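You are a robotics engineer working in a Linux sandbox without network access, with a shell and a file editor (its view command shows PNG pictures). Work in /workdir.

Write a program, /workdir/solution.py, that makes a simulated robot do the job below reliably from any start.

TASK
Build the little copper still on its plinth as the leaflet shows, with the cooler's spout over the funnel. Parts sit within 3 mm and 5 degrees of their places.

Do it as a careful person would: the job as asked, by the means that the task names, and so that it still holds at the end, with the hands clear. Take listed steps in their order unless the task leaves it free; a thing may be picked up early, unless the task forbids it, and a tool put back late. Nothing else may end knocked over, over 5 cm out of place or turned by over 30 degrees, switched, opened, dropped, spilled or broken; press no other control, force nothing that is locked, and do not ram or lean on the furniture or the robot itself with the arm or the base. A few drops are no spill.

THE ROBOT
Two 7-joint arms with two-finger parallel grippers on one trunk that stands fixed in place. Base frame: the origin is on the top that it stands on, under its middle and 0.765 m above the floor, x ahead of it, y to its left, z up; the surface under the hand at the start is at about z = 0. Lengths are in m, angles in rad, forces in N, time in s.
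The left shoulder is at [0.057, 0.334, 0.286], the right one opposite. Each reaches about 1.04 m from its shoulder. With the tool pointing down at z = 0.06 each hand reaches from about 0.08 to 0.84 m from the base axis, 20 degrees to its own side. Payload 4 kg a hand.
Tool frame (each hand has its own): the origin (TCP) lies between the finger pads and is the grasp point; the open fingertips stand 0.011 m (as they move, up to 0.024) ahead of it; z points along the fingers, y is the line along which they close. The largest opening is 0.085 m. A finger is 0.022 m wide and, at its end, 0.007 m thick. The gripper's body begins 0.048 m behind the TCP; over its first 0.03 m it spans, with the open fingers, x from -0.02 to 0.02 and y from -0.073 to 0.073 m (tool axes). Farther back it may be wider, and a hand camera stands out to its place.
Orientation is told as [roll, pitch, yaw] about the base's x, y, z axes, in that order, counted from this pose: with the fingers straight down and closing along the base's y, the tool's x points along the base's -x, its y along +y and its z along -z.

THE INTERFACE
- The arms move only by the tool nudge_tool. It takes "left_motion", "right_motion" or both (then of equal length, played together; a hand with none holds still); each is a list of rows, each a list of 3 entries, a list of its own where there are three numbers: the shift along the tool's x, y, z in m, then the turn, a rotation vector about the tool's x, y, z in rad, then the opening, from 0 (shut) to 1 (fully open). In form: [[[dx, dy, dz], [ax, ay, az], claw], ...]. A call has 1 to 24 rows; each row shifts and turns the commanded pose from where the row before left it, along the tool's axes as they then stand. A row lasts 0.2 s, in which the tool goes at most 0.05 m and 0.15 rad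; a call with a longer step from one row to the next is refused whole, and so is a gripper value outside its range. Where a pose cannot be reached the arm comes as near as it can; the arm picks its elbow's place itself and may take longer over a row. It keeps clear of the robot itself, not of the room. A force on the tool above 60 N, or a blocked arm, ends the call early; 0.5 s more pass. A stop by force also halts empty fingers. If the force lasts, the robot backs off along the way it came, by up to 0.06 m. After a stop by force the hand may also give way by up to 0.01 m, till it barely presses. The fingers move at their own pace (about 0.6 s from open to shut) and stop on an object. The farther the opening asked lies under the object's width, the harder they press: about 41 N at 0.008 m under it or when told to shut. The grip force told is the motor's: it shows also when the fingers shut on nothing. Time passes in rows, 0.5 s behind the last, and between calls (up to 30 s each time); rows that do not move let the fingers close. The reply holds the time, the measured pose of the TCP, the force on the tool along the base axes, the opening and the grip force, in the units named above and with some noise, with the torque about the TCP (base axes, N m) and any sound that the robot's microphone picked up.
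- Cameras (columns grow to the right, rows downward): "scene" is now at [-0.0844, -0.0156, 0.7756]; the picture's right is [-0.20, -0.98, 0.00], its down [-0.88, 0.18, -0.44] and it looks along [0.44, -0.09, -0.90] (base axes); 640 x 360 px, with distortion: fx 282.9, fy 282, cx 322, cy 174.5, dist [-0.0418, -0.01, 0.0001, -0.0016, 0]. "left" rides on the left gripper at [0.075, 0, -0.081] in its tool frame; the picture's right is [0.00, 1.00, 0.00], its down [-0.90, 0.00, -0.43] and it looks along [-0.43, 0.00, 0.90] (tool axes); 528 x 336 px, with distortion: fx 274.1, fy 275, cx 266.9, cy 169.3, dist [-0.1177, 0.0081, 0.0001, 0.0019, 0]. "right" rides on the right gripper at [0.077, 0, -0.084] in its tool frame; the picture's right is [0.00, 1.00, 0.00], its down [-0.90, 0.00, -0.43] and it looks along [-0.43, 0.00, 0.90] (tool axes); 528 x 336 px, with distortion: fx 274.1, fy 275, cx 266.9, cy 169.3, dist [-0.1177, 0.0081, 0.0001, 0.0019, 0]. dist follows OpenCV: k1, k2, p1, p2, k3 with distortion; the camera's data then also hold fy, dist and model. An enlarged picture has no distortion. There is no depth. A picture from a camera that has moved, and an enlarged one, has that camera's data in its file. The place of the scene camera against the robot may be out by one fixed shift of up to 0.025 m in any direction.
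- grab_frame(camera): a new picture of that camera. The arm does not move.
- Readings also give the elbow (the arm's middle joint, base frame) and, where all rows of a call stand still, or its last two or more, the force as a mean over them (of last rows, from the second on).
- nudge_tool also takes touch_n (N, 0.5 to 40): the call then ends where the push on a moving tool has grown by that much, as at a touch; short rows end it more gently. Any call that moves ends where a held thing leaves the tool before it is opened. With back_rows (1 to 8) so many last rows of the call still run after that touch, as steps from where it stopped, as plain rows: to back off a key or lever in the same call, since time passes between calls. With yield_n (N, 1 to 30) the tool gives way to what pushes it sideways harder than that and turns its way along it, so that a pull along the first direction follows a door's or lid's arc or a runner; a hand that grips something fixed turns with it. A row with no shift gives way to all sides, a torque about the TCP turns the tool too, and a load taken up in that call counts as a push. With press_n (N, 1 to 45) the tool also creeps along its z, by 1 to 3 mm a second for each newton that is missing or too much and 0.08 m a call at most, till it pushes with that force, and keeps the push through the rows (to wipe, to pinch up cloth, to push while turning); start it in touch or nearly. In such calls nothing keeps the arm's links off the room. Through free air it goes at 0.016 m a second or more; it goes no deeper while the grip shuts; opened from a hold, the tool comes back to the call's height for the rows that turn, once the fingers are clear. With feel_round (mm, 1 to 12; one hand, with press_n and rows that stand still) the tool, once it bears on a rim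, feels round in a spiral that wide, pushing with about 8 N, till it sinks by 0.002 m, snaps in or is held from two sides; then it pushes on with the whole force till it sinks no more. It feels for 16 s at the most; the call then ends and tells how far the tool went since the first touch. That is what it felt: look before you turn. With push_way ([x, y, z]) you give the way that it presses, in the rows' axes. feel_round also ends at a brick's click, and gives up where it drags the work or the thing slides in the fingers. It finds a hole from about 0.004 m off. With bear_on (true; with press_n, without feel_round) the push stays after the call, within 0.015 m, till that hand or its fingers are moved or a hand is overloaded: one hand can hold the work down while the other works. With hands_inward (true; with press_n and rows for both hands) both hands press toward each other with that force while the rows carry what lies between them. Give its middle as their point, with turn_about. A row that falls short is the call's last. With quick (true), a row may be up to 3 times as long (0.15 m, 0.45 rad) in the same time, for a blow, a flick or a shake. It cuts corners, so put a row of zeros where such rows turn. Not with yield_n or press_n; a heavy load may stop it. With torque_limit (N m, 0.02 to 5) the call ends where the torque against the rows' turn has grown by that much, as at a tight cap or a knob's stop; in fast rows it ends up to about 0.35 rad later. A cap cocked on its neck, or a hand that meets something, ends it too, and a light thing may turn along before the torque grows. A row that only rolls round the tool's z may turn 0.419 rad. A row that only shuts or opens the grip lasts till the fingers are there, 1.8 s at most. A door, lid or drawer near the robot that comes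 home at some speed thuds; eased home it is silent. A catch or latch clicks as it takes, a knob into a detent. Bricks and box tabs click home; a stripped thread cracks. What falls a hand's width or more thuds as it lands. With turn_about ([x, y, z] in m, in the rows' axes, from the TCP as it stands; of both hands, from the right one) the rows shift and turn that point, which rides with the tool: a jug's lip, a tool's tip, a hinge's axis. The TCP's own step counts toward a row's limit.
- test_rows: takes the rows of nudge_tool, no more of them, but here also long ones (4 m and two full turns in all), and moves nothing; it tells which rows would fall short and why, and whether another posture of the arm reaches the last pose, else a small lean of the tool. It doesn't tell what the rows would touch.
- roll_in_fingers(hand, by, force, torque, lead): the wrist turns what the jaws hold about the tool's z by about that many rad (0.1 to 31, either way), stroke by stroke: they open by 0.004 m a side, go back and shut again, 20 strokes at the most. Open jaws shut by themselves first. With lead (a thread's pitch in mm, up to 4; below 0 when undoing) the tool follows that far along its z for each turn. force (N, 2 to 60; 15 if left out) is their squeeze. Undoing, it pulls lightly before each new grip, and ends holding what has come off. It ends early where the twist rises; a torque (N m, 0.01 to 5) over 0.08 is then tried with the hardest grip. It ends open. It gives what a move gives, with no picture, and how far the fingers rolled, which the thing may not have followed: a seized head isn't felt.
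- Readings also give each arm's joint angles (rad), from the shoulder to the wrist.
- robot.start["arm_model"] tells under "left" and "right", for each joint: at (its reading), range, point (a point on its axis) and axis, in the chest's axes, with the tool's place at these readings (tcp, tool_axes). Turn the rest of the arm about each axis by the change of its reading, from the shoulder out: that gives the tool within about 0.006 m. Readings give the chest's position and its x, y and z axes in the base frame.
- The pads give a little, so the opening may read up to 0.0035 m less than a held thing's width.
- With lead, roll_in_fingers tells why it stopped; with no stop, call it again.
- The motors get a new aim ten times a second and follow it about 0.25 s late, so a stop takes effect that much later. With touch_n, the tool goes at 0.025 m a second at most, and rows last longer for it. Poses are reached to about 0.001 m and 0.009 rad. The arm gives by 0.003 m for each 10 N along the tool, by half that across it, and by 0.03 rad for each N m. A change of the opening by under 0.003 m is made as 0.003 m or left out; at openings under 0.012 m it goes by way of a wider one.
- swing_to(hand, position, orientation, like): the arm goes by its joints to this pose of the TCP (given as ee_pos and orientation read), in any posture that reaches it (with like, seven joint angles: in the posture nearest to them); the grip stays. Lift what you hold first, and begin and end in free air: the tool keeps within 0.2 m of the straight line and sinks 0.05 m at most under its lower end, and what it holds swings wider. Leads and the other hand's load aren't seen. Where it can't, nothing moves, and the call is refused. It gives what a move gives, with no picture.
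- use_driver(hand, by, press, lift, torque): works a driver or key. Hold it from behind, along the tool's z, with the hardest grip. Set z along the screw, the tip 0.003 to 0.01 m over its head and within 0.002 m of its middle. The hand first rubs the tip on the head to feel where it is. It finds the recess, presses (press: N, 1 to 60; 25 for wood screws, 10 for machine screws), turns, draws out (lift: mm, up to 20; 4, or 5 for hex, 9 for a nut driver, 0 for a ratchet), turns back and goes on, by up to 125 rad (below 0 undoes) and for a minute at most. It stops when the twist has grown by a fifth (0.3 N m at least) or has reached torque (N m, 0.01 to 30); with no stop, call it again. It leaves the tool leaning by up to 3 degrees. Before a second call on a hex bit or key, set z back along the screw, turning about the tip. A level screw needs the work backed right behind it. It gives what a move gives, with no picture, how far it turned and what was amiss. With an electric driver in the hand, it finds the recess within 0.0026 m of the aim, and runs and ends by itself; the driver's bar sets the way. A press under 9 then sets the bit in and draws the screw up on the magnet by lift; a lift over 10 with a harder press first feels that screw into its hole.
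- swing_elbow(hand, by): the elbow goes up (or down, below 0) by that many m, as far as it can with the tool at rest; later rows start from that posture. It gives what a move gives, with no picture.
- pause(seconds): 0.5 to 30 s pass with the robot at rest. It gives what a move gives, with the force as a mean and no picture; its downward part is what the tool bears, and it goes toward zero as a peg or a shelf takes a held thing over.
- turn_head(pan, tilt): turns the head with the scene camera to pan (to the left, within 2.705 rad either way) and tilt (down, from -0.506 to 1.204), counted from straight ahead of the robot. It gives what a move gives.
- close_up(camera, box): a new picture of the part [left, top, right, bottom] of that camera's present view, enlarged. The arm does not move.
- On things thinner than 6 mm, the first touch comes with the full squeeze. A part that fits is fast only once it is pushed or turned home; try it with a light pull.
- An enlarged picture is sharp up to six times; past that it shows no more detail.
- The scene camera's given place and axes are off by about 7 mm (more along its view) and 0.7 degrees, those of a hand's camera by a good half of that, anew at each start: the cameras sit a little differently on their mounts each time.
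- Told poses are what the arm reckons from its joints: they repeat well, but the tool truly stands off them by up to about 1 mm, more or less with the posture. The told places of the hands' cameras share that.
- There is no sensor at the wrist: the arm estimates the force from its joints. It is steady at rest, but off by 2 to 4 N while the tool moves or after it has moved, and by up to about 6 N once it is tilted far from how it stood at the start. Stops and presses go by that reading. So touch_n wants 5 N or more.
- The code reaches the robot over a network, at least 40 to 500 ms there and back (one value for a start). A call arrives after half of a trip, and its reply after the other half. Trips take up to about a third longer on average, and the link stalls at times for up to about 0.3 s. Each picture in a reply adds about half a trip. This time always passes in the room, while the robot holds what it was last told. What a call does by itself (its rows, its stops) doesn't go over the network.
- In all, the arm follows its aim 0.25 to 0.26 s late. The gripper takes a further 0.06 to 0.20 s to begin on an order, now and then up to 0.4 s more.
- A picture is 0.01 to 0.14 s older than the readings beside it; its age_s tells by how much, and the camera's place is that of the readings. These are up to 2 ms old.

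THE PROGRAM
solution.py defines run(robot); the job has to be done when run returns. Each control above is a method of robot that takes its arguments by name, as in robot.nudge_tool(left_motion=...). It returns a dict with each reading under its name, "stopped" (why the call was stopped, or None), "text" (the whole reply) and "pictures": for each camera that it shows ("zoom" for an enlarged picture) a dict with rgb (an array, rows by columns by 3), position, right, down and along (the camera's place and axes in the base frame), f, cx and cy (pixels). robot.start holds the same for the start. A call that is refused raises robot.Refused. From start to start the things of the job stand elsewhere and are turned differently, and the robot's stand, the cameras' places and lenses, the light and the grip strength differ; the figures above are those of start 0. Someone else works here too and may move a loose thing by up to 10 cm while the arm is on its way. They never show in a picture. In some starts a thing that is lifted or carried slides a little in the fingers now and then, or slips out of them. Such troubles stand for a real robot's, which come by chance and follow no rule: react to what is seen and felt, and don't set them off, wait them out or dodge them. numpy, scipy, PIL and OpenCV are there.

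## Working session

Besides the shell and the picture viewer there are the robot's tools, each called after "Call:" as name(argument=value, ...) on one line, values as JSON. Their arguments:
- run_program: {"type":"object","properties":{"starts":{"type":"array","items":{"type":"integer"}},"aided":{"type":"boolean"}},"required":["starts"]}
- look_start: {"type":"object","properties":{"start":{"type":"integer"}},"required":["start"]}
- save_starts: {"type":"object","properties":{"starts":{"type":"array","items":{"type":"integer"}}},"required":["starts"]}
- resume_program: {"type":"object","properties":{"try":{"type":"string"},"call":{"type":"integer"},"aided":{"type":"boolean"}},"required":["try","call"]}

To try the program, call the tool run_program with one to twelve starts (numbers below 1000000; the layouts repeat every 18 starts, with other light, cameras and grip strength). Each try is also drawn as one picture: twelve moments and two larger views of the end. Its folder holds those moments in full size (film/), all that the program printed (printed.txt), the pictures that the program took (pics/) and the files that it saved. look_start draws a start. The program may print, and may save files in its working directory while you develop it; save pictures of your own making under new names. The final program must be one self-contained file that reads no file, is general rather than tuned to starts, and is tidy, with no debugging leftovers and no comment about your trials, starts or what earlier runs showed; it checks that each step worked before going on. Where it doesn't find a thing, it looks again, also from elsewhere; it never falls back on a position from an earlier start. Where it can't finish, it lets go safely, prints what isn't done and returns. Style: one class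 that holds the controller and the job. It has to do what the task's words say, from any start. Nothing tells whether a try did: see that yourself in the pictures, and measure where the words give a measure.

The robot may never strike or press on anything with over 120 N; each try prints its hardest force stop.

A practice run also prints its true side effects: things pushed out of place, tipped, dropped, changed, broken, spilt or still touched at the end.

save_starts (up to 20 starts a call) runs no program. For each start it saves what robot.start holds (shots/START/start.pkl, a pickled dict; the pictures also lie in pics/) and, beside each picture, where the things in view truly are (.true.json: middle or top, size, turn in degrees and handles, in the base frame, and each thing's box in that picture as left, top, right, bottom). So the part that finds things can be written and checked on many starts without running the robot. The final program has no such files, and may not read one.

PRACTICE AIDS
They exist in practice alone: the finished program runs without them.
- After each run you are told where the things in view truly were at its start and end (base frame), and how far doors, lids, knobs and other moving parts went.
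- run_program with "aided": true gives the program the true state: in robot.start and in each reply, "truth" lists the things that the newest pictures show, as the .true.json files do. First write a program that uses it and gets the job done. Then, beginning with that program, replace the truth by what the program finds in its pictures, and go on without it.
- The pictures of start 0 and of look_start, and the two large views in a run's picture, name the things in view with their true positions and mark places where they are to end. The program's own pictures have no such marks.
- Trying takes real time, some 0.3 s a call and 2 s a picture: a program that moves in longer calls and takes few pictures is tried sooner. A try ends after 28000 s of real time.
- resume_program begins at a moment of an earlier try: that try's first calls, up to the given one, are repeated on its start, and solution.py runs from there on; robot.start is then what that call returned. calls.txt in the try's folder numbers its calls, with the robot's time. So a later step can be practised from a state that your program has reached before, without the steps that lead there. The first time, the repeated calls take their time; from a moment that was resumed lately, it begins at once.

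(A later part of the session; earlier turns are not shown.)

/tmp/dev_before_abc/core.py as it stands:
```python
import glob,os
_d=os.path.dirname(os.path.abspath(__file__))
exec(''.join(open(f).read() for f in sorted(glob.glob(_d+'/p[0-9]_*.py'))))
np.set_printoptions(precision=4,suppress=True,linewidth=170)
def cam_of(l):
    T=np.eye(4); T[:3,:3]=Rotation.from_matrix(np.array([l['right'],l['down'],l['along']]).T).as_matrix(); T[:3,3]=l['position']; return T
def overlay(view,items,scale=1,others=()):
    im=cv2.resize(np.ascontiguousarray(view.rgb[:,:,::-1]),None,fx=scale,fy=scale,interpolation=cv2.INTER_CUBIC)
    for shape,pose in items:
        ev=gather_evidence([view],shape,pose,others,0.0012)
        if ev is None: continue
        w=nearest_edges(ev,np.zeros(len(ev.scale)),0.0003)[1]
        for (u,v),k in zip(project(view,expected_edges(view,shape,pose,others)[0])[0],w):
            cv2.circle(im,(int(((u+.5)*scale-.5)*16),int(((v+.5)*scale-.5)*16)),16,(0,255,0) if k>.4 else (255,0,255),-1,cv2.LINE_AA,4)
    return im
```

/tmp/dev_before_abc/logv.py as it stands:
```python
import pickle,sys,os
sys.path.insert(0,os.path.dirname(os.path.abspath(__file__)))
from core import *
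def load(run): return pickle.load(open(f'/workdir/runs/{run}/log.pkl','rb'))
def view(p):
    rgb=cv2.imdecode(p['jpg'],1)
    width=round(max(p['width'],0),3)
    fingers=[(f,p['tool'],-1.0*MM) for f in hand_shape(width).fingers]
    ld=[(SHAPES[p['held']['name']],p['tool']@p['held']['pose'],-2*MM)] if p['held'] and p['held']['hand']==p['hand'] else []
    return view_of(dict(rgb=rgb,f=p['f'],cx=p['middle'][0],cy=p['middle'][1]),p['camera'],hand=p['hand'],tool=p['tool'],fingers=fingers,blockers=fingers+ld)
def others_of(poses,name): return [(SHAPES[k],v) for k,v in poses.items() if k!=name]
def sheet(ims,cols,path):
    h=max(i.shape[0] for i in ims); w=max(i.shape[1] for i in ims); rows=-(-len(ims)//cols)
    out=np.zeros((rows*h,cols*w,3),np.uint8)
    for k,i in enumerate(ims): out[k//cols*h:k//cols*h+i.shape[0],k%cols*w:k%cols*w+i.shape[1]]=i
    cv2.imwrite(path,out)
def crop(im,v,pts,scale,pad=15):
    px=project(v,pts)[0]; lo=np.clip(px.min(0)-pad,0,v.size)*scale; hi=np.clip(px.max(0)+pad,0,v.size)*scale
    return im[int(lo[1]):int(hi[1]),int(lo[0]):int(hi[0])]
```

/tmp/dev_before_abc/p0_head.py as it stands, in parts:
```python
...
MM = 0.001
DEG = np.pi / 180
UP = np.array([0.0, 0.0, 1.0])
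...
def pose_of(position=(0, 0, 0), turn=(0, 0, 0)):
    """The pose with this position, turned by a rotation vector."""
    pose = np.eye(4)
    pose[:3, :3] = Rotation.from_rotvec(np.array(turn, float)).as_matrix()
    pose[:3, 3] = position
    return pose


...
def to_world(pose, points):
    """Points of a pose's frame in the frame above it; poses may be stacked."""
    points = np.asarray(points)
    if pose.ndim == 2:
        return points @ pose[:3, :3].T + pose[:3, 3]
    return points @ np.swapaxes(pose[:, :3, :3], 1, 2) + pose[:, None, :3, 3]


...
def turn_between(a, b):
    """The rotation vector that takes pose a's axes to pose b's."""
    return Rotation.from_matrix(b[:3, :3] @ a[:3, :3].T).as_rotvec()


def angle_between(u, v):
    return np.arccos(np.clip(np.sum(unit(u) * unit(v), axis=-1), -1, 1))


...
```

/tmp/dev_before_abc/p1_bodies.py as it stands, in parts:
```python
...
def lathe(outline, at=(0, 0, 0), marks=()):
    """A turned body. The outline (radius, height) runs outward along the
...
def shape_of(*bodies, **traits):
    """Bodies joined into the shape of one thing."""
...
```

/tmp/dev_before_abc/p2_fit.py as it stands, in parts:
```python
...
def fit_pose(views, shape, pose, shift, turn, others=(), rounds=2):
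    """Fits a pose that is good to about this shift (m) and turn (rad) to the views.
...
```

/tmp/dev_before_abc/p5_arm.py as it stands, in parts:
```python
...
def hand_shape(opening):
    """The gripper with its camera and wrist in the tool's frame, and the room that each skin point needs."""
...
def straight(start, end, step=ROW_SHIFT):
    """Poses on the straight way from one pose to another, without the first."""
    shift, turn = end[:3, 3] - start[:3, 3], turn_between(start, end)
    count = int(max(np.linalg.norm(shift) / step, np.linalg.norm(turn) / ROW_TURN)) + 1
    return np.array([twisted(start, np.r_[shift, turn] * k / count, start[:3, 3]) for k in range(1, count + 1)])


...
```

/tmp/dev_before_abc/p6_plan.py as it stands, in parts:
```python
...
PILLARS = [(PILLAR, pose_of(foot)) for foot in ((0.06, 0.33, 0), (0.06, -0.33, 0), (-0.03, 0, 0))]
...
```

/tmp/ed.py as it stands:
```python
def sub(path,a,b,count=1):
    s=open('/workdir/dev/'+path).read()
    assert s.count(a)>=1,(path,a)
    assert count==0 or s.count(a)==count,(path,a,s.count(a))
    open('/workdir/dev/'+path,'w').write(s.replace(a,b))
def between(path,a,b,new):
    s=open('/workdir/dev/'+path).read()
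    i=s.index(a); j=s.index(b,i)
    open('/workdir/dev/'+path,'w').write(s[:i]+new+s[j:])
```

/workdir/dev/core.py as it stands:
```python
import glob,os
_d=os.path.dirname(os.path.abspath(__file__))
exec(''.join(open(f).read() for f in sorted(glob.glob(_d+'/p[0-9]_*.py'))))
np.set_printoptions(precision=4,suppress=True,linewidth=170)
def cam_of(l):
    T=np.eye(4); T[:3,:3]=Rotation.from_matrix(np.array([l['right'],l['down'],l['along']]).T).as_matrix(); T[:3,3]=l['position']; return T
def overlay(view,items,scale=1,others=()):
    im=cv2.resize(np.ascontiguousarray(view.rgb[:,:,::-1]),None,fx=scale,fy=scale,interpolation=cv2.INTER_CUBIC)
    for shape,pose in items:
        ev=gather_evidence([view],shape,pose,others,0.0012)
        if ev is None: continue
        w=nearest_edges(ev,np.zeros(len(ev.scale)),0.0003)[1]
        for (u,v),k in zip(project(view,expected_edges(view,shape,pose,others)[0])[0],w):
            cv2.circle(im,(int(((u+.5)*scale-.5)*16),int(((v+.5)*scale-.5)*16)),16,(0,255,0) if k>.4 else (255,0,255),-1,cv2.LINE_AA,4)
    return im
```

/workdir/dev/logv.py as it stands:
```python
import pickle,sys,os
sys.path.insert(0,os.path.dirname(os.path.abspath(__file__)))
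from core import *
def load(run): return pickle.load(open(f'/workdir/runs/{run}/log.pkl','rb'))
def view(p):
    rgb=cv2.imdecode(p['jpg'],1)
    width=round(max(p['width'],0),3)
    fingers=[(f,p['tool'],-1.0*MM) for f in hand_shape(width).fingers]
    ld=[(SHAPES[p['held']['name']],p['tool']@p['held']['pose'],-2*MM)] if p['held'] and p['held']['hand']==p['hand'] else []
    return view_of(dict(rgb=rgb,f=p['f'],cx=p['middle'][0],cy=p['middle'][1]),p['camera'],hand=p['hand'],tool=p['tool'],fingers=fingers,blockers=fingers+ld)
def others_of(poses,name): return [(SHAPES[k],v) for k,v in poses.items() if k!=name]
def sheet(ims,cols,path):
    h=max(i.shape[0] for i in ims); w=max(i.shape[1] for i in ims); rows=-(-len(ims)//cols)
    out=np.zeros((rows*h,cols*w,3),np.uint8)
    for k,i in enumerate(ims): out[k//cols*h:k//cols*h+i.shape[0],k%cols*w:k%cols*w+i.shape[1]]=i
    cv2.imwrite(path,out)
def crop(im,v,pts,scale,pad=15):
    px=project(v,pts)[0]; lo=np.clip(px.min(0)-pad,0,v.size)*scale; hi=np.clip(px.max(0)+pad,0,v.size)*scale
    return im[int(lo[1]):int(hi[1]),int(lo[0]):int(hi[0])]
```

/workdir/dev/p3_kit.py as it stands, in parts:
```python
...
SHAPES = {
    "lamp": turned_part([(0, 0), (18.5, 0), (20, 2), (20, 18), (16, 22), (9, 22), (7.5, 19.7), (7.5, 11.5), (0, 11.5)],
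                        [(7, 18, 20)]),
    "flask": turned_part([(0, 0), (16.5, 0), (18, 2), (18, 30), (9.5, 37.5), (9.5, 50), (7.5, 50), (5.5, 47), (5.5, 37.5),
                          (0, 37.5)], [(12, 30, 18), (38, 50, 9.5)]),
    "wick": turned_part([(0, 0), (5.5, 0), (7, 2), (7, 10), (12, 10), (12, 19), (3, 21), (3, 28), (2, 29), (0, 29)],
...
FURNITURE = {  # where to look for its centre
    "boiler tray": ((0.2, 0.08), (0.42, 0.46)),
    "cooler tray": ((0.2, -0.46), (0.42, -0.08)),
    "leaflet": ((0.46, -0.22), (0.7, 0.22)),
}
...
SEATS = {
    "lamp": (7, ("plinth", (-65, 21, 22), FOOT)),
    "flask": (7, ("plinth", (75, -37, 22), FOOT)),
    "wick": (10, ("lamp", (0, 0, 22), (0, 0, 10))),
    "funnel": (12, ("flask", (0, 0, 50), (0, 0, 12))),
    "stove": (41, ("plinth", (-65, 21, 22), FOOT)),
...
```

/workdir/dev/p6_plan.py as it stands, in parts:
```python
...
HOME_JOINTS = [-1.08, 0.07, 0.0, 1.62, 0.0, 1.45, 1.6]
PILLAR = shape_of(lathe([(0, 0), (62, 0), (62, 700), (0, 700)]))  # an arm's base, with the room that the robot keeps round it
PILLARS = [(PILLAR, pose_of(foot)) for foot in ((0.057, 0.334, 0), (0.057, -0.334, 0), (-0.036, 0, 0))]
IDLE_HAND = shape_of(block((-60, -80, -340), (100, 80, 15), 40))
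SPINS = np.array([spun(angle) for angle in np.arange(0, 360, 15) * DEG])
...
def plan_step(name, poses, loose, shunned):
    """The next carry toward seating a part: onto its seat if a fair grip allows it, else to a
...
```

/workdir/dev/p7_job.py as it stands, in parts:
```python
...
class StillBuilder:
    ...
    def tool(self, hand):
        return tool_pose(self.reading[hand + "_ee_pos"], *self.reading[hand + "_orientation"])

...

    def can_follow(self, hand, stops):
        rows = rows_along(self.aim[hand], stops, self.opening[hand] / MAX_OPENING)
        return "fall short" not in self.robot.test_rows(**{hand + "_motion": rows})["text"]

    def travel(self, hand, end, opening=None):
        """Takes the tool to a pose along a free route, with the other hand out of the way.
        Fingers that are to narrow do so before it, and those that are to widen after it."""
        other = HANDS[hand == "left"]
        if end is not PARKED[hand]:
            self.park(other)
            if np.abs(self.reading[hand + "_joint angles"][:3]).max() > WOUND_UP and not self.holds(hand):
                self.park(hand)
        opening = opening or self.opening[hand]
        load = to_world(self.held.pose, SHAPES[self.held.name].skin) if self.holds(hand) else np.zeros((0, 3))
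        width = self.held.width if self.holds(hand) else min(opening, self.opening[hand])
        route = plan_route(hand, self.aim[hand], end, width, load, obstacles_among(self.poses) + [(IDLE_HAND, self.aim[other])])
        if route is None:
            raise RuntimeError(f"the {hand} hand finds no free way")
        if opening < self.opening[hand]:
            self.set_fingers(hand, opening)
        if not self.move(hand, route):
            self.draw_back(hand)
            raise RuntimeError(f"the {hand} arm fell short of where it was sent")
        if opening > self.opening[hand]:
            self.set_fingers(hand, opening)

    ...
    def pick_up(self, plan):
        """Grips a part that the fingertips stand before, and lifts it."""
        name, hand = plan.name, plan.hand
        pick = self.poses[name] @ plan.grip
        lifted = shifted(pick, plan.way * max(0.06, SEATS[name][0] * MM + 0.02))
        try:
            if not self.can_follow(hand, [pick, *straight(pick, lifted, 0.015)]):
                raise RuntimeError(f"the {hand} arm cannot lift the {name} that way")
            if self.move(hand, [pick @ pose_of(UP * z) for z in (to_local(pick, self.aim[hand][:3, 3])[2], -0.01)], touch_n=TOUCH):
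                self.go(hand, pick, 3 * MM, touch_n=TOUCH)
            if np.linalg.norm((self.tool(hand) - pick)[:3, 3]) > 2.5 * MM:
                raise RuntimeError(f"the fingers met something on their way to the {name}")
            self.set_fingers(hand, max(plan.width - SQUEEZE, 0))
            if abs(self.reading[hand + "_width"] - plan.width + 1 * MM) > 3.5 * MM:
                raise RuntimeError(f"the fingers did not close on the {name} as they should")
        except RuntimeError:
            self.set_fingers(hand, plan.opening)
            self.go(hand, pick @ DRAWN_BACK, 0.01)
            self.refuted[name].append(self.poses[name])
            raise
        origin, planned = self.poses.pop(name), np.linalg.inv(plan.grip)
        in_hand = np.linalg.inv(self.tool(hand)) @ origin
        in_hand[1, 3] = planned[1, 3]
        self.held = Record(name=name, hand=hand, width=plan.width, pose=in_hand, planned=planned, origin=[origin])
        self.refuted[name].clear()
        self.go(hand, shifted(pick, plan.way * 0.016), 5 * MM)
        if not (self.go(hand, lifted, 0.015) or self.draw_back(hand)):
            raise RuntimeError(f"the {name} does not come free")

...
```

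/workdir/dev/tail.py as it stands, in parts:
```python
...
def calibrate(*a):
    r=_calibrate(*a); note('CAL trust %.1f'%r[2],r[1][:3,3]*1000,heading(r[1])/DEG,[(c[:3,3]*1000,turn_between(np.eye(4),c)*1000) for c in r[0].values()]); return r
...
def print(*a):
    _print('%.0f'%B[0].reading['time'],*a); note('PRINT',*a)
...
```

```bash
cd /workdir; export OMP_NUM_THREADS=1 OPENBLAS_NUM_THREADS=1; cat /tmp/f1.txt; cat > /tmp/q7.py <<'E'
import sys,glob; sys.path.insert(0,'/workdir/dev')
from logv import *
import core
from collections import defaultdict
L=load('023_start22'); poses=next(p for p in L['pics'] if len(p['poses'])==19)['poses']; print('seal tilt',angle_between(poses['seal'][:3,2],UP)/DEG)
for run in ('023_start23','020_start5'):
  L=load(run)
  poses=[p for p in L['pics'] if len(p['poses'])==19 and p['built']==['lamp','flask','wick']][0]['poses']
  print(poses['funnel'][:3,2:].T)
  for r in (54,56,58,60,62):
    P=shape_of(lathe([(0, 0), (r, 0), (r, 700), (0, 700)]))
    core.PILLARS[:]=[(P,p) for _,p in core.PILLARS]
    plan=plan_step('funnel',poses,[n for n in SEATS][3:],defaultdict(list))
    if plan:
        T=poses[plan.name]@plan.grip; Q=to_world(T,hand_shape(plan.width).skin); rr=np.hypot(Q[:,0]-0.057,Q[:,1]+0.334)
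        print(r,plan.name,plan.hand,'%.1f'%plan.cost,plan.width,T[:3,2],T[:3,3],'nearest %.1f'%(rr.min()*1000),Q[rr.argmin()])
    else: print(r,None)
E
python /tmp/q7.py
```

```text
023_start23
no grip can take the funnel
no grip can take the funnel
no grip can take the funnel
no grip can take the funnel
no grip can take the funnel
no grip can take the funnel
no grip can take the funnel
Not built in: funnel, stove, pedestal, boiler, tub, seal, coil, column, basket, head, pipe, thermometer
   lampR2 flasR1 wickR3 | unwinds 0 room 0.04 93s
seal tilt 173.3278195306255
[[-0.8938 -0.0032  0.4484]
 [ 0.1515 -0.3092  0.0053]]
54 funnel left 4.9 0.032 [-0.4473 -0.065  -0.892 ] [ 0.1381 -0.3081  0.0332] nearest 61.5 [ 0.1185 -0.3326  0.0185]
56 funnel left 5.2 0.032 [-0.4473 -0.065  -0.892 ] [ 0.1381 -0.3081  0.0332] nearest 61.5 [ 0.1185 -0.3326  0.0185]
58 funnel left 5.7 0.032 [-0.4473 -0.065  -0.892 ] [ 0.1381 -0.3081  0.0332] nearest 61.5 [ 0.1185 -0.3326  0.0185]
60 funnel left 6.5 0.032 [-0.4473 -0.065  -0.892 ] [ 0.1381 -0.3081  0.0332] nearest 61.5 [ 0.1185 -0.3326  0.0185]
62 None
[[-0.8621  0.0033  0.5068]
 [ 0.1492 -0.3101  0.0036]]
54 funnel left 5.3 0.032 [-0.5058 -0.0691 -0.8599] [ 0.1376 -0.3087  0.0323] nearest 60.0 [ 0.117  -0.3332  0.0191]
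56 funnel left 5.8 0.032 [-0.5058 -0.0691 -0.8599] [ 0.1376 -0.3087  0.0323] nearest 60.0 [ 0.117  -0.3332  0.0191]
58 funnel left 6.6 0.032 [-0.5058 -0.0691 -0.8599] [ 0.1376 -0.3087  0.0323] nearest 60.0 [ 0.117  -0.3332  0.0191]
60 None
62 None
```

```bash
cd /workdir; export OMP_NUM_THREADS=1 OPENBLAS_NUM_THREADS=1; pkill -f fake.py; cat > /tmp/e1.py <<'E'
import sys; sys.path.insert(0,'/tmp')
from ed import *
between('p6_plan.py','PILLAR = shape_of(lathe(','IDLE_HAND','''PILLAR = shape_of(lathe([(0, 0), (55, 0), (55, 700), (0, 700)]))
PILLARS = [(PILLAR, pose_of(foot)) for foot in ((0.057, 0.334, 0), (0.057, -0.334, 0), (-0.03, 0, 0))]
''')
between('p7_job.py','    def can_follow(self','    def travel(self','')
sub('p7_job.py','''            if not self.can_follow(hand, [pick, *straight(pick, lifted, 0.015)]):
                raise RuntimeError(f"the {hand} arm cannot lift the {name} that way")
''','')
E
python /tmp/e1.py; grep -n "can_follow\|test_rows" dev/p*.py; /tmp/seg.sh 023_start22 0 420 'CAL|STUDY|loose|unmoved' 420 | head -50
```

```text
 124.5 c49 CAL trust 9.3 [ 279.3 -109.01 -0.03] -88.56720263877934 [(array([-1.21, -4.15, 2.74]), array([-1.91, 2.31, -0.89])), (array([-1.52, 4.1 , -7.68]), array([-3.26, 5.16, -8.81]))]
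 124.5 c49 IDENT 15 -> {'funnel': ([0.21, -0.414, 0.008], 0.6), 'head': ([0.332, -0.303, 0.008], 0.52), 'pedestal': ([0.161, -0.473, 0.008], 0.51), 'pipe': ([0.416, -0.379, 0.008], 0.48), 'thermometer': ([0.271, 0.18, 0.008], 0.49), 'flask': ([0.159, -0.248, 0.018], 0.55), 'tub': ([0.332, -0.45, 0.008], 0.47), 'lamp': ([0.206, 0.11, 0.008], 0.46), 'coil': ([0.261, -0.345, 0.007], 0.44), 'boiler': ([0.426, 0.278, 0.00
 183.7 c58 loose tub sup 0.55 n 1338 [-0.22 -0.18 -0.05] [ 0. 0.02 -0. ] tilt 0.0 
 183.7 c58 loose tub sup 0.54 n 1336 [0.04 0.06 0.48] [ 0.02 0.09 -0. ] tilt 0.0 
 183.7 c58 STUDY tub True pl 0.53 [ 331.29 -449.7 7.94]
 215.1 c67 loose lamp sup 0.56 n 836 [-0.55 -0.14 0.02] [-0. 0. 0.] tilt 0.0 
 215.1 c67 loose lamp sup 0.56 n 836 [ 0.01 0.12 -0.55] [ 0.41 -0.28 0. ] tilt 0.0 
 215.1 c67 STUDY lamp True pl 0.55 [205.7 109.87 8.03]
 243.2 c75 loose coil sup 0.48 n 1799 [-0.02 -0.06 -0. ] [0. 0. 0.] tilt 0.0 
 243.2 c75 loose coil sup 0.48 n 1799 [-0. -0. 0.] [-0. -0. -0.] tilt 0.0 
 243.2 c75 STUDY coil True pl 0.48 [ 260.67 -345.04 7.27]
 274.8 c84 loose boiler sup 0.62 n 1715 [ 0.32 -0.42 0.01] [0. 0.02 0. ] tilt 0.0 
 274.8 c84 loose boiler sup 0.62 n 1715 [ 0.04 -0.02 -0.1 ] [-0.09 -0.13 0. ] tilt 0.0 
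 274.8 c84 STUDY boiler True pl 0.62 [426. 277.53 8.02]
 299.4 c91 loose seal sup 0.47 n 1144 [ 0.26 -0.37 -3.11] [-6.53 -1.99 0.03] tilt 179.8 
 299.4 c91 loose seal sup 0.46 n 1142 [-0.1 0.09 -0.73] [-0.1 -0.04 0. ] tilt 179.7 
 299.4 c91 STUDY seal True pl 0.46 [299.99 245.63 17.14]
 323.8 c98 loose column sup 0.07 n 1006 [-1.88 3.22 -0.81] [-0.68 -2.61 -6.6 ] tilt 84.6 
 323.8 c98 loose column sup 0.35 n 788 [ 0.17 -0.21 -0.49] [ 0.05 -0.02 -0. ] tilt 72.2 
 323.8 c98 STUDY column False pl 0.31 [197.34 -31.45 48.29]
 347.0 c105 loose basket sup 0.58 n 1141 [ 0.3 -0.28 0.02] [0. 0. 0.] tilt 0.0 
 347.0 c105 loose basket sup 0.58 n 1141 [ 0.01 0.03 -0.28] [-0.08 -0.13 0. ] tilt 0.0 
 347.0 c105 STUDY basket True pl 0.58 [394.95 94.65 8.02]
 368.1 c112 loose stove sup 0.45 n 1290 [0.42 0.51 0.03] [-0.19 -0.03 -0.05] tilt 11.9 
 368.1 c112 loose stove sup 0.45 n 1291 [-0.01 0.1 -0.4 ] [-0.08 -0.02 -0.03] tilt 11.9 
 368.1 c112 STUDY stove True pl 0.45 [170.72 277.18 5.98]
 389.1 c119 loose wick sup 0.49 n 372 [-0.1 0.01 0.01] [ 0. -0. -0.01] tilt 0.0 
 389.1 c119 loose wick sup 0.52 n 373 [ 0.19 0.13 -0.87] [ 0.05 -0.43 -0.01] tilt 0.8 
 389.1 c119 STUDY wick True pl 0.52 [175.31 199.89 8.06]
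 389.1 c119 IDENT 1 -> {'column': ([0.213, -0.01, 0.049], 0.44)}
```

```bash
cd /workdir; export OMP_NUM_THREADS=1 OPENBLAS_NUM_THREADS=1; cat > /tmp/q8.py <<'E'
import sys,re,time,glob; sys.path.insert(0,'/workdir/dev')
from logv import *
import core
LEFT='lamp wick stove boiler seal column basket thermometer'.split()
def retensor(v,sig,gain):
    rgb = cv2.GaussianBlur(v.rgb.astype(np.float32), (0, 0), sig)
    gx, gy = (cv2.Scharr(rgb, cv2.CV_32F, *way) / 32 for way in ((1, 0), (0, 1)))
    light = cv2.GaussianBlur(rgb.mean(axis=2), (0, 0), 5) + 40
    v.tensor = np.dstack([(a * b).mean(axis=2) for a, b in ((gx, gx), (gx, gy), (gy, gy))]) / light[..., None] ** 2*gain**2
for run in sys.argv[1:]:
    L=load(run); views=[view({**p,'camera':p['tool']@L['mount'][p['hand']]}) for p in L['pics'][:14]]
    full=[p['poses'] for p in L['pics'] if len(p['poses'])==19 and not p['built']][-1]
    for h,names in (('left',[n for n in LEFT if n!='lamp']),('right',[n for n in SEATS if n not in LEFT])):
        vs=[v for v in views if v.hand==h]; out=[]
        for sig,gain in ((0.7,1),(0.7,1.5),(1.1,1),(1.1,1.5),(1.1,2.2)):
            for v in vs: retensor(v,sig,gain)
            t=[fit_pose(vs,SHAPES[n],full[n],MM,0.02,others_of(full,n),rounds=1).support for n in names]
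            rng=np.random.default_rng(0); f=[]
            for n in names:
                m=names[(names.index(n)+1)%len(names)]
                P=full[n].copy(); P[:2,3]=to_world(full[m],SHAPES[m].centre)[:2]
                f.append(fit_pose(vs,SHAPES[n],P,3*MM,0.1,[(SHAPES[k],full[k]) for k in FURNITURE]).support)
            out.append('%.1f/%.1f T %.2f(%.2f) F %.2f(%.2f)'%(sig,gain,np.mean(t),min(t),np.mean(f),max(f)))
        for v in vs: retensor(v,0.7,1)
        g=np.sqrt(np.stack([v.tensor[...,0]+v.tensor[...,2] for v in vs]))
        print(run[-7:],h[0],'p50 %.3f p99 %.2f'%(np.percentile(g,50),np.percentile(g,99)),' | '.join(out),flush=True)
E
(python /tmp/q8.py 023_start22 023_start18 023_start23 > /tmp/f1.txt 2>&1 &); python /tmp/q8.py 023_start19 023_start20 023_start21; sleep 8; cat /tmp/f1.txt
python - <<'E'
import sys; sys.path.insert(0,'/workdir/dev')
from logv import *
L=load('023_start22'); a=cv2.imdecode(L['pics'][1]['jpg'],1)[:,:,::-1]; b=cv2.imdecode(L['pics'][8]['jpg'],1)[:,:,::-1]; print(a.shape)
sheet([a,b],2,'/tmp/v.png')
E
```

```text
start19 l p50 0.009 p99 0.25 0.7/1.0 T 0.63(0.50) F 0.24(0.48) | 0.7/1.5 T 0.65(0.52) F 0.26(0.49) | 1.1/1.0 T 0.57(0.43) F 0.22(0.46) | 1.1/1.5 T 0.58(0.45) F 0.23(0.48) | 1.1/2.2 T 0.59(0.46) F 0.24(0.45)
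start19 r p50 0.010 p99 0.28 0.7/1.0 T 0.63(0.57) F 0.22(0.31) | 0.7/1.5 T 0.65(0.58) F 0.22(0.33) | 1.1/1.0 T 0.55(0.50) F 0.17(0.25) | 1.1/1.5 T 0.57(0.51) F 0.18(0.26) | 1.1/2.2 T 0.58(0.52) F 0.19(0.27)
start20 l p50 0.011 p99 0.32 0.7/1.0 T 0.68(0.57) F 0.24(0.46) | 0.7/1.5 T 0.68(0.58) F 0.26(0.47) | 1.1/1.0 T 0.61(0.51) F 0.20(0.42) | 1.1/1.5 T 0.62(0.53) F 0.21(0.43) | 1.1/2.2 T 0.62(0.54) F 0.23(0.43)
start20 r p50 0.010 p99 0.29 0.7/1.0 T 0.63(0.53) F 0.18(0.31) | 0.7/1.5 T 0.64(0.54) F 0.18(0.30) | 1.1/1.0 T 0.55(0.46) F 0.15(0.25) | 1.1/1.5 T 0.56(0.47) F 0.16(0.26) | 1.1/2.2 T 0.57(0.48) F 0.17(0.28)
start21 l p50 0.009 p99 0.22 0.7/1.0 T 0.62(0.55) F 0.20(0.45) | 0.7/1.5 T 0.63(0.55) F 0.22(0.43) | 1.1/1.0 T 0.58(0.46) F 0.17(0.42) | 1.1/1.5 T 0.58(0.42) F 0.20(0.42) | 1.1/2.2 T 0.59(0.42) F 0.22(0.43)
start21 r p50 0.008 p99 0.28 0.7/1.0 T 0.63(0.54) F 0.13(0.27) | 0.7/1.5 T 0.65(0.55) F 0.16(0.28) | 1.1/1.0 T 0.56(0.48) F 0.13(0.23) | 1.1/1.5 T 0.57(0.49) F 0.14(0.25) | 1.1/2.2 T 0.58(0.50) F 0.15(0.26)
start22 l p50 0.012 p99 0.21 0.7/1.0 T 0.42(0.34) F 0.19(0.32) | 0.7/1.5 T 0.43(0.35) F 0.20(0.32) | 1.1/1.0 T 0.39(0.32) F 0.16(0.31) | 1.1/1.5 T 0.40(0.32) F 0.16(0.31) | 1.1/2.2 T 0.40(0.33) F 0.18(0.31)
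start22 r p50 0.012 p99 0.24 0.7/1.0 T 0.53(0.48) F 0.13(0.22) | 0.7/1.5 T 0.54(0.49) F 0.14(0.22) | 1.1/1.0 T 0.47(0.44) F 0.11(0.17) | 1.1/1.5 T 0.48(0.45) F 0.12(0.19) | 1.1/2.2 T 0.49(0.45) F 0.12(0.20)
start18 l p50 0.012 p99 0.31 0.7/1.0 T 0.68(0.58) F 0.26(0.43) | 0.7/1.5 T 0.69(0.60) F 0.27(0.41) | 1.1/1.0 T 0.61(0.48) F 0.24(0.41) | 1.1/1.5 T 0.62(0.50) F 0.25(0.42) | 1.1/2.2 T 0.63(0.51) F 0.25(0.40)
start18 r p50 0.009 p99 0.24 0.7/1.0 T 0.59(0.53) F 0.20(0.26) | 0.7/1.5 T 0.60(0.54) F 0.21(0.29) | 1.1/1.0 T 0.51(0.45) F 0.18(0.24) | 1.1/1.5 T 0.53(0.46) F 0.19(0.25) | 1.1/2.2 T 0.54(0.47) F 0.19(0.26)
start23 l p50 0.010 p99 0.27 0.7/1.0 T 0.66(0.55) F 0.23(0.42) | 0.7/1.5 T 0.67(0.57) F 0.24(0.41) | 1.1/1.0 T 0.59(0.49) F 0.21(0.39) | 1.1/1.5 T 0.60(0.51) F 0.22(0.39) | 1.1/2.2 T 0.61(0.52) F 0.23(0.39)
start23 r p50 0.008 p99 0.23 0.7/1.0 T 0.56(0.51) F 0.11(0.19) | 0.7/1.5 T 0.57(0.52) F 0.13(0.20) | 1.1/1.0 T 0.49(0.45) F 0.10(0.15) | 1.1/1.5 T 0.50(0.47) F 0.11(0.18) | 1.1/2.2 T 0.51(0.48) F 0.12(0.18)
(335, 528, 3)
```

View /tmp/v.png

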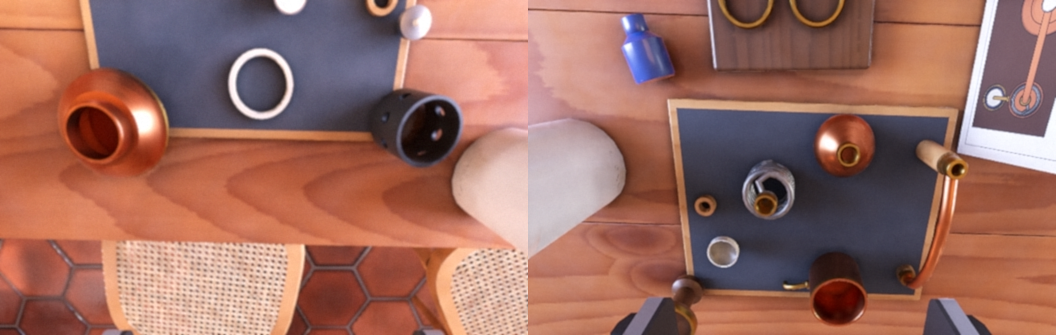

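```bash
cd /workdir; export OMP_NUM_THREADS=1 OPENBLAS_NUM_THREADS=1; grep -h CAL runs/02[123]_start*/log.txt | cut -c1-230; cat > /tmp/q9.py <<'E'
import sys,re,time,glob; sys.path.insert(0,'/workdir/dev')
from logv import *
import core
LEFT='wick stove boiler seal column basket thermometer'.split()
for run in sys.argv[1:]:
    L=load(run); views=[view({**p,'camera':p['tool']@L['mount'][p['hand']]}) for p in L['pics'][:20]]
    full=[p['poses'] for p in L['pics'] if len(p['poses'])==19 and not p['built']][-1]
    print(run)
    for k,v in enumerate(views):
        out=[]
        for n in ['plinth','boiler','seal','basket','head','tub']:
            f=fit_pose([v],SHAPES[n],full[n],[1.5*MM,1.5*MM,0.05*MM] if n!='plinth' else 3*MM,0.002 if n!='plinth' else 0.02,others_of(full,n) if n!='plinth' else (),rounds=2)
            if f.count>100: out.append('%s %.2f/%d %s'%(n[:4],f.support,f.count,np.round((f.pose-full[n])[:3,3]*1000,1)))
        print(k,v.hand[0],'f%.0f'%v.f,' '.join(out))
E
python /tmp/q9.py 023_start22
```

```text
 133.8 c52 CAL trust 12.1 [283.78  17.54  -0.05] -89.58183286080734 [(array([  1.13,  -1.86, -13.82]), array([ 3.09,  1.57, -4.86])), (array([-0.58, -0.02, -2.  ]), array([-2.74,  2.98, -8.67]))]
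 117.6 c52 CAL trust 10.3 [282.28  -7.3    0.01] -88.16693317679477 [(array([ 0.85,  0.51, -5.38]), array([-1.12,  1.08, -5.82])), (array([-2.1 , -0.69, -5.67]), array([-4.87,  7.27, -5.96]))]
 117.1 c52 CAL trust 10.9 [303.62   2.52  -0.03] 71.55166684923537 [(array([-3.67,  3.43, -1.98]), array([-3.79,  0.89,  1.01])), (array([-1.95, -2.24,  2.82]), array([-0.17, -3.47,  0.1 ]))]
 122.1 c52 CAL trust 11.9 [268.9   15.08  -0.05] -86.68802879697678 [(array([-1.13, -0.43,  4.22]), array([-4.54, -5.04,  3.39])), (array([-5.1 ,  0.72,  4.72]), array([ 3.72, -1.07, -3.94]))]
 123.0 c52 CAL trust 11.3 [275.96   2.88  -0.01] -91.04969812098952 [(array([ 2.84,  1.09, -4.97]), array([-1.78,  3.66, -0.48])), (array([ 6.28,  0.68, -8.47]), array([ 3.66, -4.54, -1.2 ]))]
 136.8 c52 CAL trust 10.7 [273.14  59.93   0.  ] -97.20915154552452 [(array([-0.84, -4.15,  0.75]), array([ 0.4 , -1.22, -5.8 ])), (array([ 2.83, -9.56,  2.79]), array([-0.32, -7.59, -2.85]))]
 134.2 c52 CAL trust 12.1 [283.73  17.56  -0.07] -89.58961958362968 [(array([  1.19,  -2.02, -13.85]), array([ 2.74,  1.37, -4.77])), (array([-0.51,  0.3 , -1.98]), array([-2.06,  2.88, -8.38]))]
 118.9 c52 CAL trust 10.3 [282.23  -7.31   0.01] -88.15612015060097 [(array([ 0.55,  0.57, -5.32]), array([-1.05,  1.64, -5.8 ])), (array([-2.12, -0.65, -5.69]), array([-4.7 ,  7.51, -5.97]))]
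 123.4 c52 CAL trust 11.9 [268.91  15.1   -0.04] -86.68702666185216 [(array([-1.34, -0.34,  4.27]), array([-4.17, -4.58,  3.55])), (array([-5.09,  0.85,  4.72]), array([ 4.18, -1.01, -3.79]))]
 124.7 c52 CAL trust 11.4 [280.33   9.91  -0.05] -89.83268647478756 [(array([-0.23, -0.29,  9.99]), array([-1.55, -4.11, -1.7 ])), (array([-0.17,  5.57, -7.91]), array([ 0.82,  5.46, 10.81]))]
 114.7 c51 CAL trust 12.0 [276.07 -45.99  -0.02] -91.01366430962923 [(array([ 0.25, -6.8 , -2.79]), array([ 0.91, -7.26, -3.78])), (array([ 1.42, -2.33, -5.44]), array([-6.66,  0.61, -4.41]))]
 119.5 c49 CAL trust 9.6 [276.44 -96.55   0.  ] -91.04275490569175 [(array([-3.81, -2.33, -0.12]), array([-8.05, -6.08, -2.91])), (array([-2.94,  4.08,  0.28]), array([0.07, 1.56, 3.1 ]))]
 128.2 c52 CAL trust 11.9 [284.2   19.4   -0.06] -89.65435262597873 [(array([-0.8 ,  1.43,  2.26]), array([ 3.16, -0.92, -0.78])), (array([-2.89, -0.14,  2.22]), array([-1.97,  3.32, -6.04]))]
 117.4 c52 CAL trust 11.4 [282.34  -6.96  -0.05] -88.14408600602002 [(array([1.46, 0.72, 2.95]), array([-0.76,  2.42, -7.28])), (array([0.44, 2.47, 4.72]), array([-8.18,  2.87, -7.85]))]
 118.1 c52 CAL trust 11.2 [276.1    4.27  -0.06] -91.22189446656843 [(array([3.22, 1.7 , 2.18]), array([-0.03, -0.97,  0.32])), (array([ 1.37,  1.19, -1.94]), array([-3.41,  8.32, -7.65]))]
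 115.8 c51 CAL trust 12.8 [275.04 -45.76  -0.04] -91.25102314864776 [(array([0.06, 2.37, 3.26]), array([  3.2 , -14.03,   2.43])), (array([-2.52, -1.03, -0.29]), array([ 1.76,  3.23, -2.24]))]
 124.5 c49 CAL trust 9.3 [ 279.3  -109.01   -0.03] -88.56720263877934 [(array([-1.21, -4.15,  2.74]), array([-1.91,  2.31, -0.89])), (array([-1.52,  4.1 , -7.68]), array([-3.26,  5.16, -8.81]))]
 138.6 c52 CAL trust 11.0 [278.17  18.3   -0.05] -84.12539705908597 [(array([-2.1 , -1.66, -2.51]), array([  1.27,   2.8 , -12.52])), (array([ -3.04,   4.24, -10.64]), array([ 3.14,  5.71, -8.69]))]
023_start22
0 l f370 seal 0.49/379 [-0.6 -0.   0. ]
1 l f370 boil 0.45/632 [-0.4  0.7 -0. ] seal 0.47/320 [0.1 0.6 0. ]
2 l f370 boil 0.51/649 [ 0.6 -0.2 -0. ] seal 0.49/150 [ 1.1 -1.   0. ]
3 l f370 boil 0.60/254 [1.  0.1 0. ] seal 0.50/380 [ 0.8 -0.3  0. ] bask 0.39/286 [-0.1  1.  -0. ]
4 l f370 plin 0.58/561 [-0.3 -0.8 -0.2] boil 0.35/141 [1.2 2.1 0. ] seal 0.48/385 [ 0.4 -0.1  0. ] bask 0.46/391 [-0.4 -0.3 -0. ]
5 l f370 plin 0.54/131 [-1.5 -0.1  1.2] boil 0.50/667 [-0.9  0.2 -0. ] seal 0.54/386 [-1.9  0.   0. ] bask 0.47/393 [-0.5  0.3  0. ]
6 l f370 plin 0.64/137 [-1.6 -0.8  0.6] seal 0.51/370 [-1.2 -0.7  0. ] bask 0.48/391 [-1.2  0.2 -0. ]
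7 r f370 plin 0.67/613 [-0.2 -0.5  0.8] head 0.54/238 [ 0.1  0.  -0. ] tub 0.57/448 [ 0.3  0.3 -0. ]
8 r f370 plin 0.61/299 [ 0.   0.2 -0.6] head 0.51/272 [-0.1  0.6 -0. ] tub 0.48/414 [ 0.4  0.4 -0. ]
9 r f370 head 0.54/258 [-0.4 -0.4 -0. ] tub 0.56/434 [-0. -0. -0.]
10 r f370 plin 0.69/726 [-0.1 -0.2  0.1] head 0.59/279 [-0.1 -0.1 -0. ] tub 0.56/357 [ 0.  0. -0.]
11 r f370 plin 0.63/967 [ 0.2  0.  -0.9] bask 0.51/373 [0.9 0.7 0. ]
12 r f370 plin 0.59/985 [-0.4 -0.2 -0.6] head 0.49/270 [ 0.3 -0.4 -0. ] tub 0.47/408 [ 0.5 -0.2 -0. ]
13 r f370 plin 0.65/1086 [-0.4  0.5 -0.4] bask 0.45/249 [0.7 0.8 0. ] head 0.61/103 [ 0.   0.3 -0. ]
14 r f370 plin 0.64/1073 [0.3 0.3 0.2]
15 r f370 plin 0.56/998 [-0.5  0.5 -0.4]
16 r f370 plin 0.62/1098 [0.3 0.  0.4]
17 l f370 plin 0.58/1065 [-2.  -0.1  0.1]
18 l f370 plin 0.52/1042 [-1.3 -0.3 -0.3]
19 l f370 plin 0.58/1087 [-0.8 -0.5  0.2]
```

```bash
cd /workdir; export OMP_NUM_THREADS=1 OPENBLAS_NUM_THREADS=1; cat > /tmp/q10.py <<'E'
import sys,re,time,glob; sys.path.insert(0,'/workdir/dev')
from logv import *
import core
for run in sys.argv[1:]:
    L=load(run); views=[view({**p,'camera':p['tool']@L['mount'][p['hand']]}) for p in L['pics'][:20]]
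    first=next(p['poses'] for p in L['pics'] if 'plinth' in p['poses']); P=first['plinth']
    print(run,P[:3,3])
    for k,v in enumerate(views):
        f=fit_pose([v],SHAPES['plinth'],P,3*MM,0.02,rounds=2)
        if f.count>100: print(k,v.hand[0],'%.2f/%d'%(f.support,f.count),np.round((f.pose-P)[:3,3]*1000,1),np.round(turn_between(P,f.pose)*1000,0),'sd',np.round(np.sqrt(np.diag(f.covariance))*1000,1),'tool',np.round(v.tool[:3,3],2))
    c,P2,t=calibrate(views,SHAPES['plinth'],P); print('again',t,(P2-P)[:3,3]*1000,[(x[:3,3]*1000,turn_between(np.eye(4),x)*1000) for x in c.values()])
E
python /tmp/q10.py 023_start22 023_start21; grep -E "^ *(9[0-9]|1[012][0-9])\.[0-9] " runs/023_start22/log.txt | cut -c1-200 | head -30
```

```text
023_start22 [ 0.2793 -0.109  -0.    ]
4 l 0.58/561 [-0.  -0.7 -0.2] [ 4. -2. -1.] sd [ 0.4  0.9  1.6  9.6 17.   3.1] tool [0.33 0.06 0.27]
5 l 0.54/131 [-1.4 -0.1  1.2] [3. 1. 4.] sd [ 1.8  1.9  2.3 18.2 19.1 18.4] tool [0.41 0.24 0.29]
6 l 0.64/137 [-1.4 -0.8  0.5] [ 2. -1.  3.] sd [ 1.3  1.8  2.6 18.5 19.2 18.3] tool [0.26 0.14 0.27]
7 r 0.67/613 [ 0.1 -0.4  0.7] [-3.  3.  2.] sd [ 0.8  0.8  1.5 15.6 15.4  7.5] tool [ 0.24 -0.36  0.29]
8 r 0.61/299 [ 0.3  0.2 -0.6] [ 0. -0.  1.] sd [ 0.6  0.4  2.3 18.1 19.3  6.6] tool [ 0.29 -0.31  0.29]
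10 r 0.69/726 [ 0.2 -0.1  0.1] [-0. -3.  1.] sd [ 0.7  0.6  1.2 10.3 15.7  6.6] tool [ 0.28 -0.32  0.29]
11 r 0.63/967 [ 0.5  0.1 -0.9] [-1.  2.  0.] sd [ 0.2  0.2  0.7 10.9 14.   2.2] tool [ 0.33 -0.06  0.27]
12 r 0.59/985 [-0.2 -0.1 -0.6] [ 3. -1.  2.] sd [ 0.6  0.4  0.9  8.8 11.4  4.9] tool [ 0.42 -0.24  0.29]
13 r 0.65/1086 [-0.1  0.6 -0.4] [7. 4. 1.] sd [ 0.2  0.2  0.7 10.  16.6  2.1] tool [ 0.26 -0.14  0.27]
14 r 0.64/1073 [0.6 0.4 0.2] [1. 4. 0.] sd [0.2 0.1 0.3 6.4 8.4 1.8] tool [ 0.27 -0.11  0.17]
15 r 0.56/998 [-0.2  0.6 -0.4] [ 2.  2. -5.] sd [0.2 0.3 0.7 7.  8.6 1.9] tool [ 0.28 -0.08  0.2 ]
16 r 0.63/1098 [0.6 0.1 0.4] [ 2.  4. -1.] sd [0.1 0.1 0.3 6.4 9.8 1.4] tool [ 0.34 -0.14  0.16]
17 l 0.58/1065 [-1.8 -0.   0.1] [-1.  7.  1.] sd [0.2 0.1 0.3 6.3 8.4 1.9] tool [ 0.27 -0.11  0.17]
18 l 0.52/1042 [-1.1 -0.2 -0.3] [-2.  2.  3.] sd [ 0.2  0.2  0.4  5.2 10.8  1.9] tool [ 0.28 -0.14  0.2 ]
19 l 0.58/1087 [-0.5 -0.4  0.2] [ 1.  3. -1.] sd [0.1 0.1 0.3 6.1 8.2 1.4] tool [ 0.34 -0.08  0.16]
again 9.322777274552852 [-0.0342 -0.0042 -0.0277] [(array([-0.137 , -0.3876, -0.0403]), array([-1.1483,  0.4884, -0.0822])), (array([-0.1432, -0.0216, -0.0005]), array([-0.0457,  0.4822, -0.2819]))]
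023_start21 [ 0.275  -0.0458 -0.    ]
4 l 0.65/1027 [ 0.1 -0.2  0. ] [-3. -0.  0.] sd [0.2 0.4 1.1 9.3 8.9 2.2] tool [0.33 0.06 0.28]
5 l 0.57/333 [-0.1 -0.3  0.8] [-0.  2. -0.] sd [ 1.6  1.5  1.9 16.4 17.3 18.3] tool [0.41 0.24 0.3 ]
6 l 0.68/369 [-0.1 -0.1 -0. ] [1. 1. 0.] sd [ 1.2  1.3  1.9 17.5 18.  18.2] tool [0.26 0.14 0.27]
7 r 0.72/354 [ 0.3 -0.3 -0.1] [-4. -2. -1.] sd [ 1.   1.3  2.1 17.3 15.1  9.2] tool [ 0.23 -0.35  0.29]
10 r 0.77/675 [-0.1 -0.2 -0.4] [-5. -0.  0.] sd [ 0.8  0.8  1.3 14.  14.   7.9] tool [ 0.28 -0.32  0.29]
11 r 0.68/1066 [-0.3  0.  -0.6] [ 2. -2. -0.] sd [ 0.2  0.1  0.6  8.8 15.   1.7] tool [ 0.33 -0.06  0.28]
12 r 0.69/941 [-0.6  0.4 -0.6] [-2.  1.  2.] sd [0.7 0.6 1.  7.2 9.6 4.5] tool [ 0.41 -0.24  0.3 ]
13 r 0.72/971 [-0.1  0.2 -0.4] [-2. -0.  1.] sd [ 0.3  0.4  0.9  9.9 14.   2.3] tool [ 0.26 -0.14  0.27]
14 r 0.69/1063 [-0.3  0.   0.1] [-2.  1. -0.] sd [0.1 0.1 0.3 6.1 7.5 1.6] tool [ 0.26 -0.05  0.17]
15 r 0.66/994 [-0.   0.2  0.3] [ 0.  2. -1.] sd [0.2 0.3 0.7 6.4 7.3 2. ] tool [ 0.27 -0.02  0.2 ]
16 r 0.67/1098 [-0.   0.2  0.1] [-2.  2.  1.] sd [0.1 0.1 0.3 5.9 8.8 1.3] tool [ 0.33 -0.08  0.16]
17 l 0.67/1077 [ 0.4  0.  -0.1] [-1.  2.  0.] sd [0.1 0.1 0.3 6.  7.7 1.6] tool [ 0.26 -0.04  0.17]
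18 l 0.61/1038 [ 0.1 -0.2 -1. ] [-4.  0.  1.] sd [ 0.2  0.2  0.4  5.1 10.7  1.7] tool [ 0.27 -0.07  0.2 ]
19 l 0.66/1083 [ 0.3  0.2 -0.1] [-4.  2. -0.] sd [0.1 0.1 0.3 5.9 7.4 1.3] tool [ 0.33 -0.01  0.16]
again 12.934511036114433 [-0.0233 -0.0035 -0.039 ] [(array([0.308 , 0.1757, 0.0741]), array([ 0.5977, -0.9633, -0.1663])), (array([-0.1088, -0.033 ,  0.0039]), array([-0.0828,  0.2862,  0.0591]))]
  92.0 c36   move r 13  ok z 169.1 err [0.04 0.42 0.6 ] [-2.34  3.81  0.33] F [ 0.  -0.5  2. ] w 85.2/0 q [0.5, 0.2, -0.4, 2.2, 0.1, 0.8, -0.8]
  92.0 c37   look r #14 f 370
  97.1 c38   move r 18  ok z 195.5 err [-0.94 -0.34 -0.28] [-0.56 -0.05  0.53] F [-1.2 -1.6  0.7] w 85.2/0 q [0.5, 0.4, -0.6, 1.9, 0.4, 1.1, 0.4]
  97.1 c39   look r #15 f 370
 101.3 c40   move r 14  ok z 156.2 err [0.27 0.31 0.28] [-0.25 -2.35  1.29] F [-0.4  1.5 -0.5] w 85.2/0 q [-0.3, 0.6, -1.0, 1.9, 0.3, 1.0, 1.8]
 101.3 c41   look r #16 f 370
 107.2 c42   move r 22  ok z 359.0 err [ 0.  -0.7 -1. ] [ 1.   -1.73 -0.01] F [ 0.2 -0.7  0.6] w 85.2/0 q [-1.4, 0.1, -0.3, 1.6, 0.0, 1.5, 1.6]
 115.2 c44   move l 31  ok z 168.6 err [ 0.43 -0.02  0.19] [ 0.17  1.99 -0.33] F [ 0.2  0.9 -1.5] w 85.2/0 q [1.2, 0.6, 0.2, 1.6, -0.1, 1.0, -1.0]
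 115.2 c45   look l #17 f 370
 120.3 c46   move l 18  ok z 195.3 err [ 0.07 -0.01 -0.44] [ 1.22 -4.03  2.64] F [-0.4  0.7 -1.1] w 85.2/0 q [1.1, 0.7, -0.2, 1.2, 0.2, 1.4, 0.4]
 120.3 c47   look l #18 f 370
 124.5 c48   move l 14  ok z 155.7 err [-0.23  0.24 -0.02] [-4.39  1.9   0.33] F [-1.4  0.3 -2.3] w 85.2/0 q [0.4, 0.7, -0.6, 1.5, 0.1, 1.0, 1.6]
 124.5 c49   look l #19 f 370
 124.5 c49 CAL trust 9.3 [ 279.3  -109.01   -0.03] -88.56720263877934 [(array([-1.21, -4.15,  2.74]), array([-1.91,  2.31, -0.89])), (array([-1.52,  4.1 , -7.68]), array([-3.26,  5.16, -8.81]))]
 124.5 c49 IDENT 15 -> {'funnel': ([0.21, -0.414, 0.008], 0.6), 'head': ([0.332, -0.303, 0.008], 0.52), 'pedestal': ([0.161, -0.473, 0.008], 0.51), 'pipe': ([0.416, -0.379, 0.008], 0.48), 'thermometer
```

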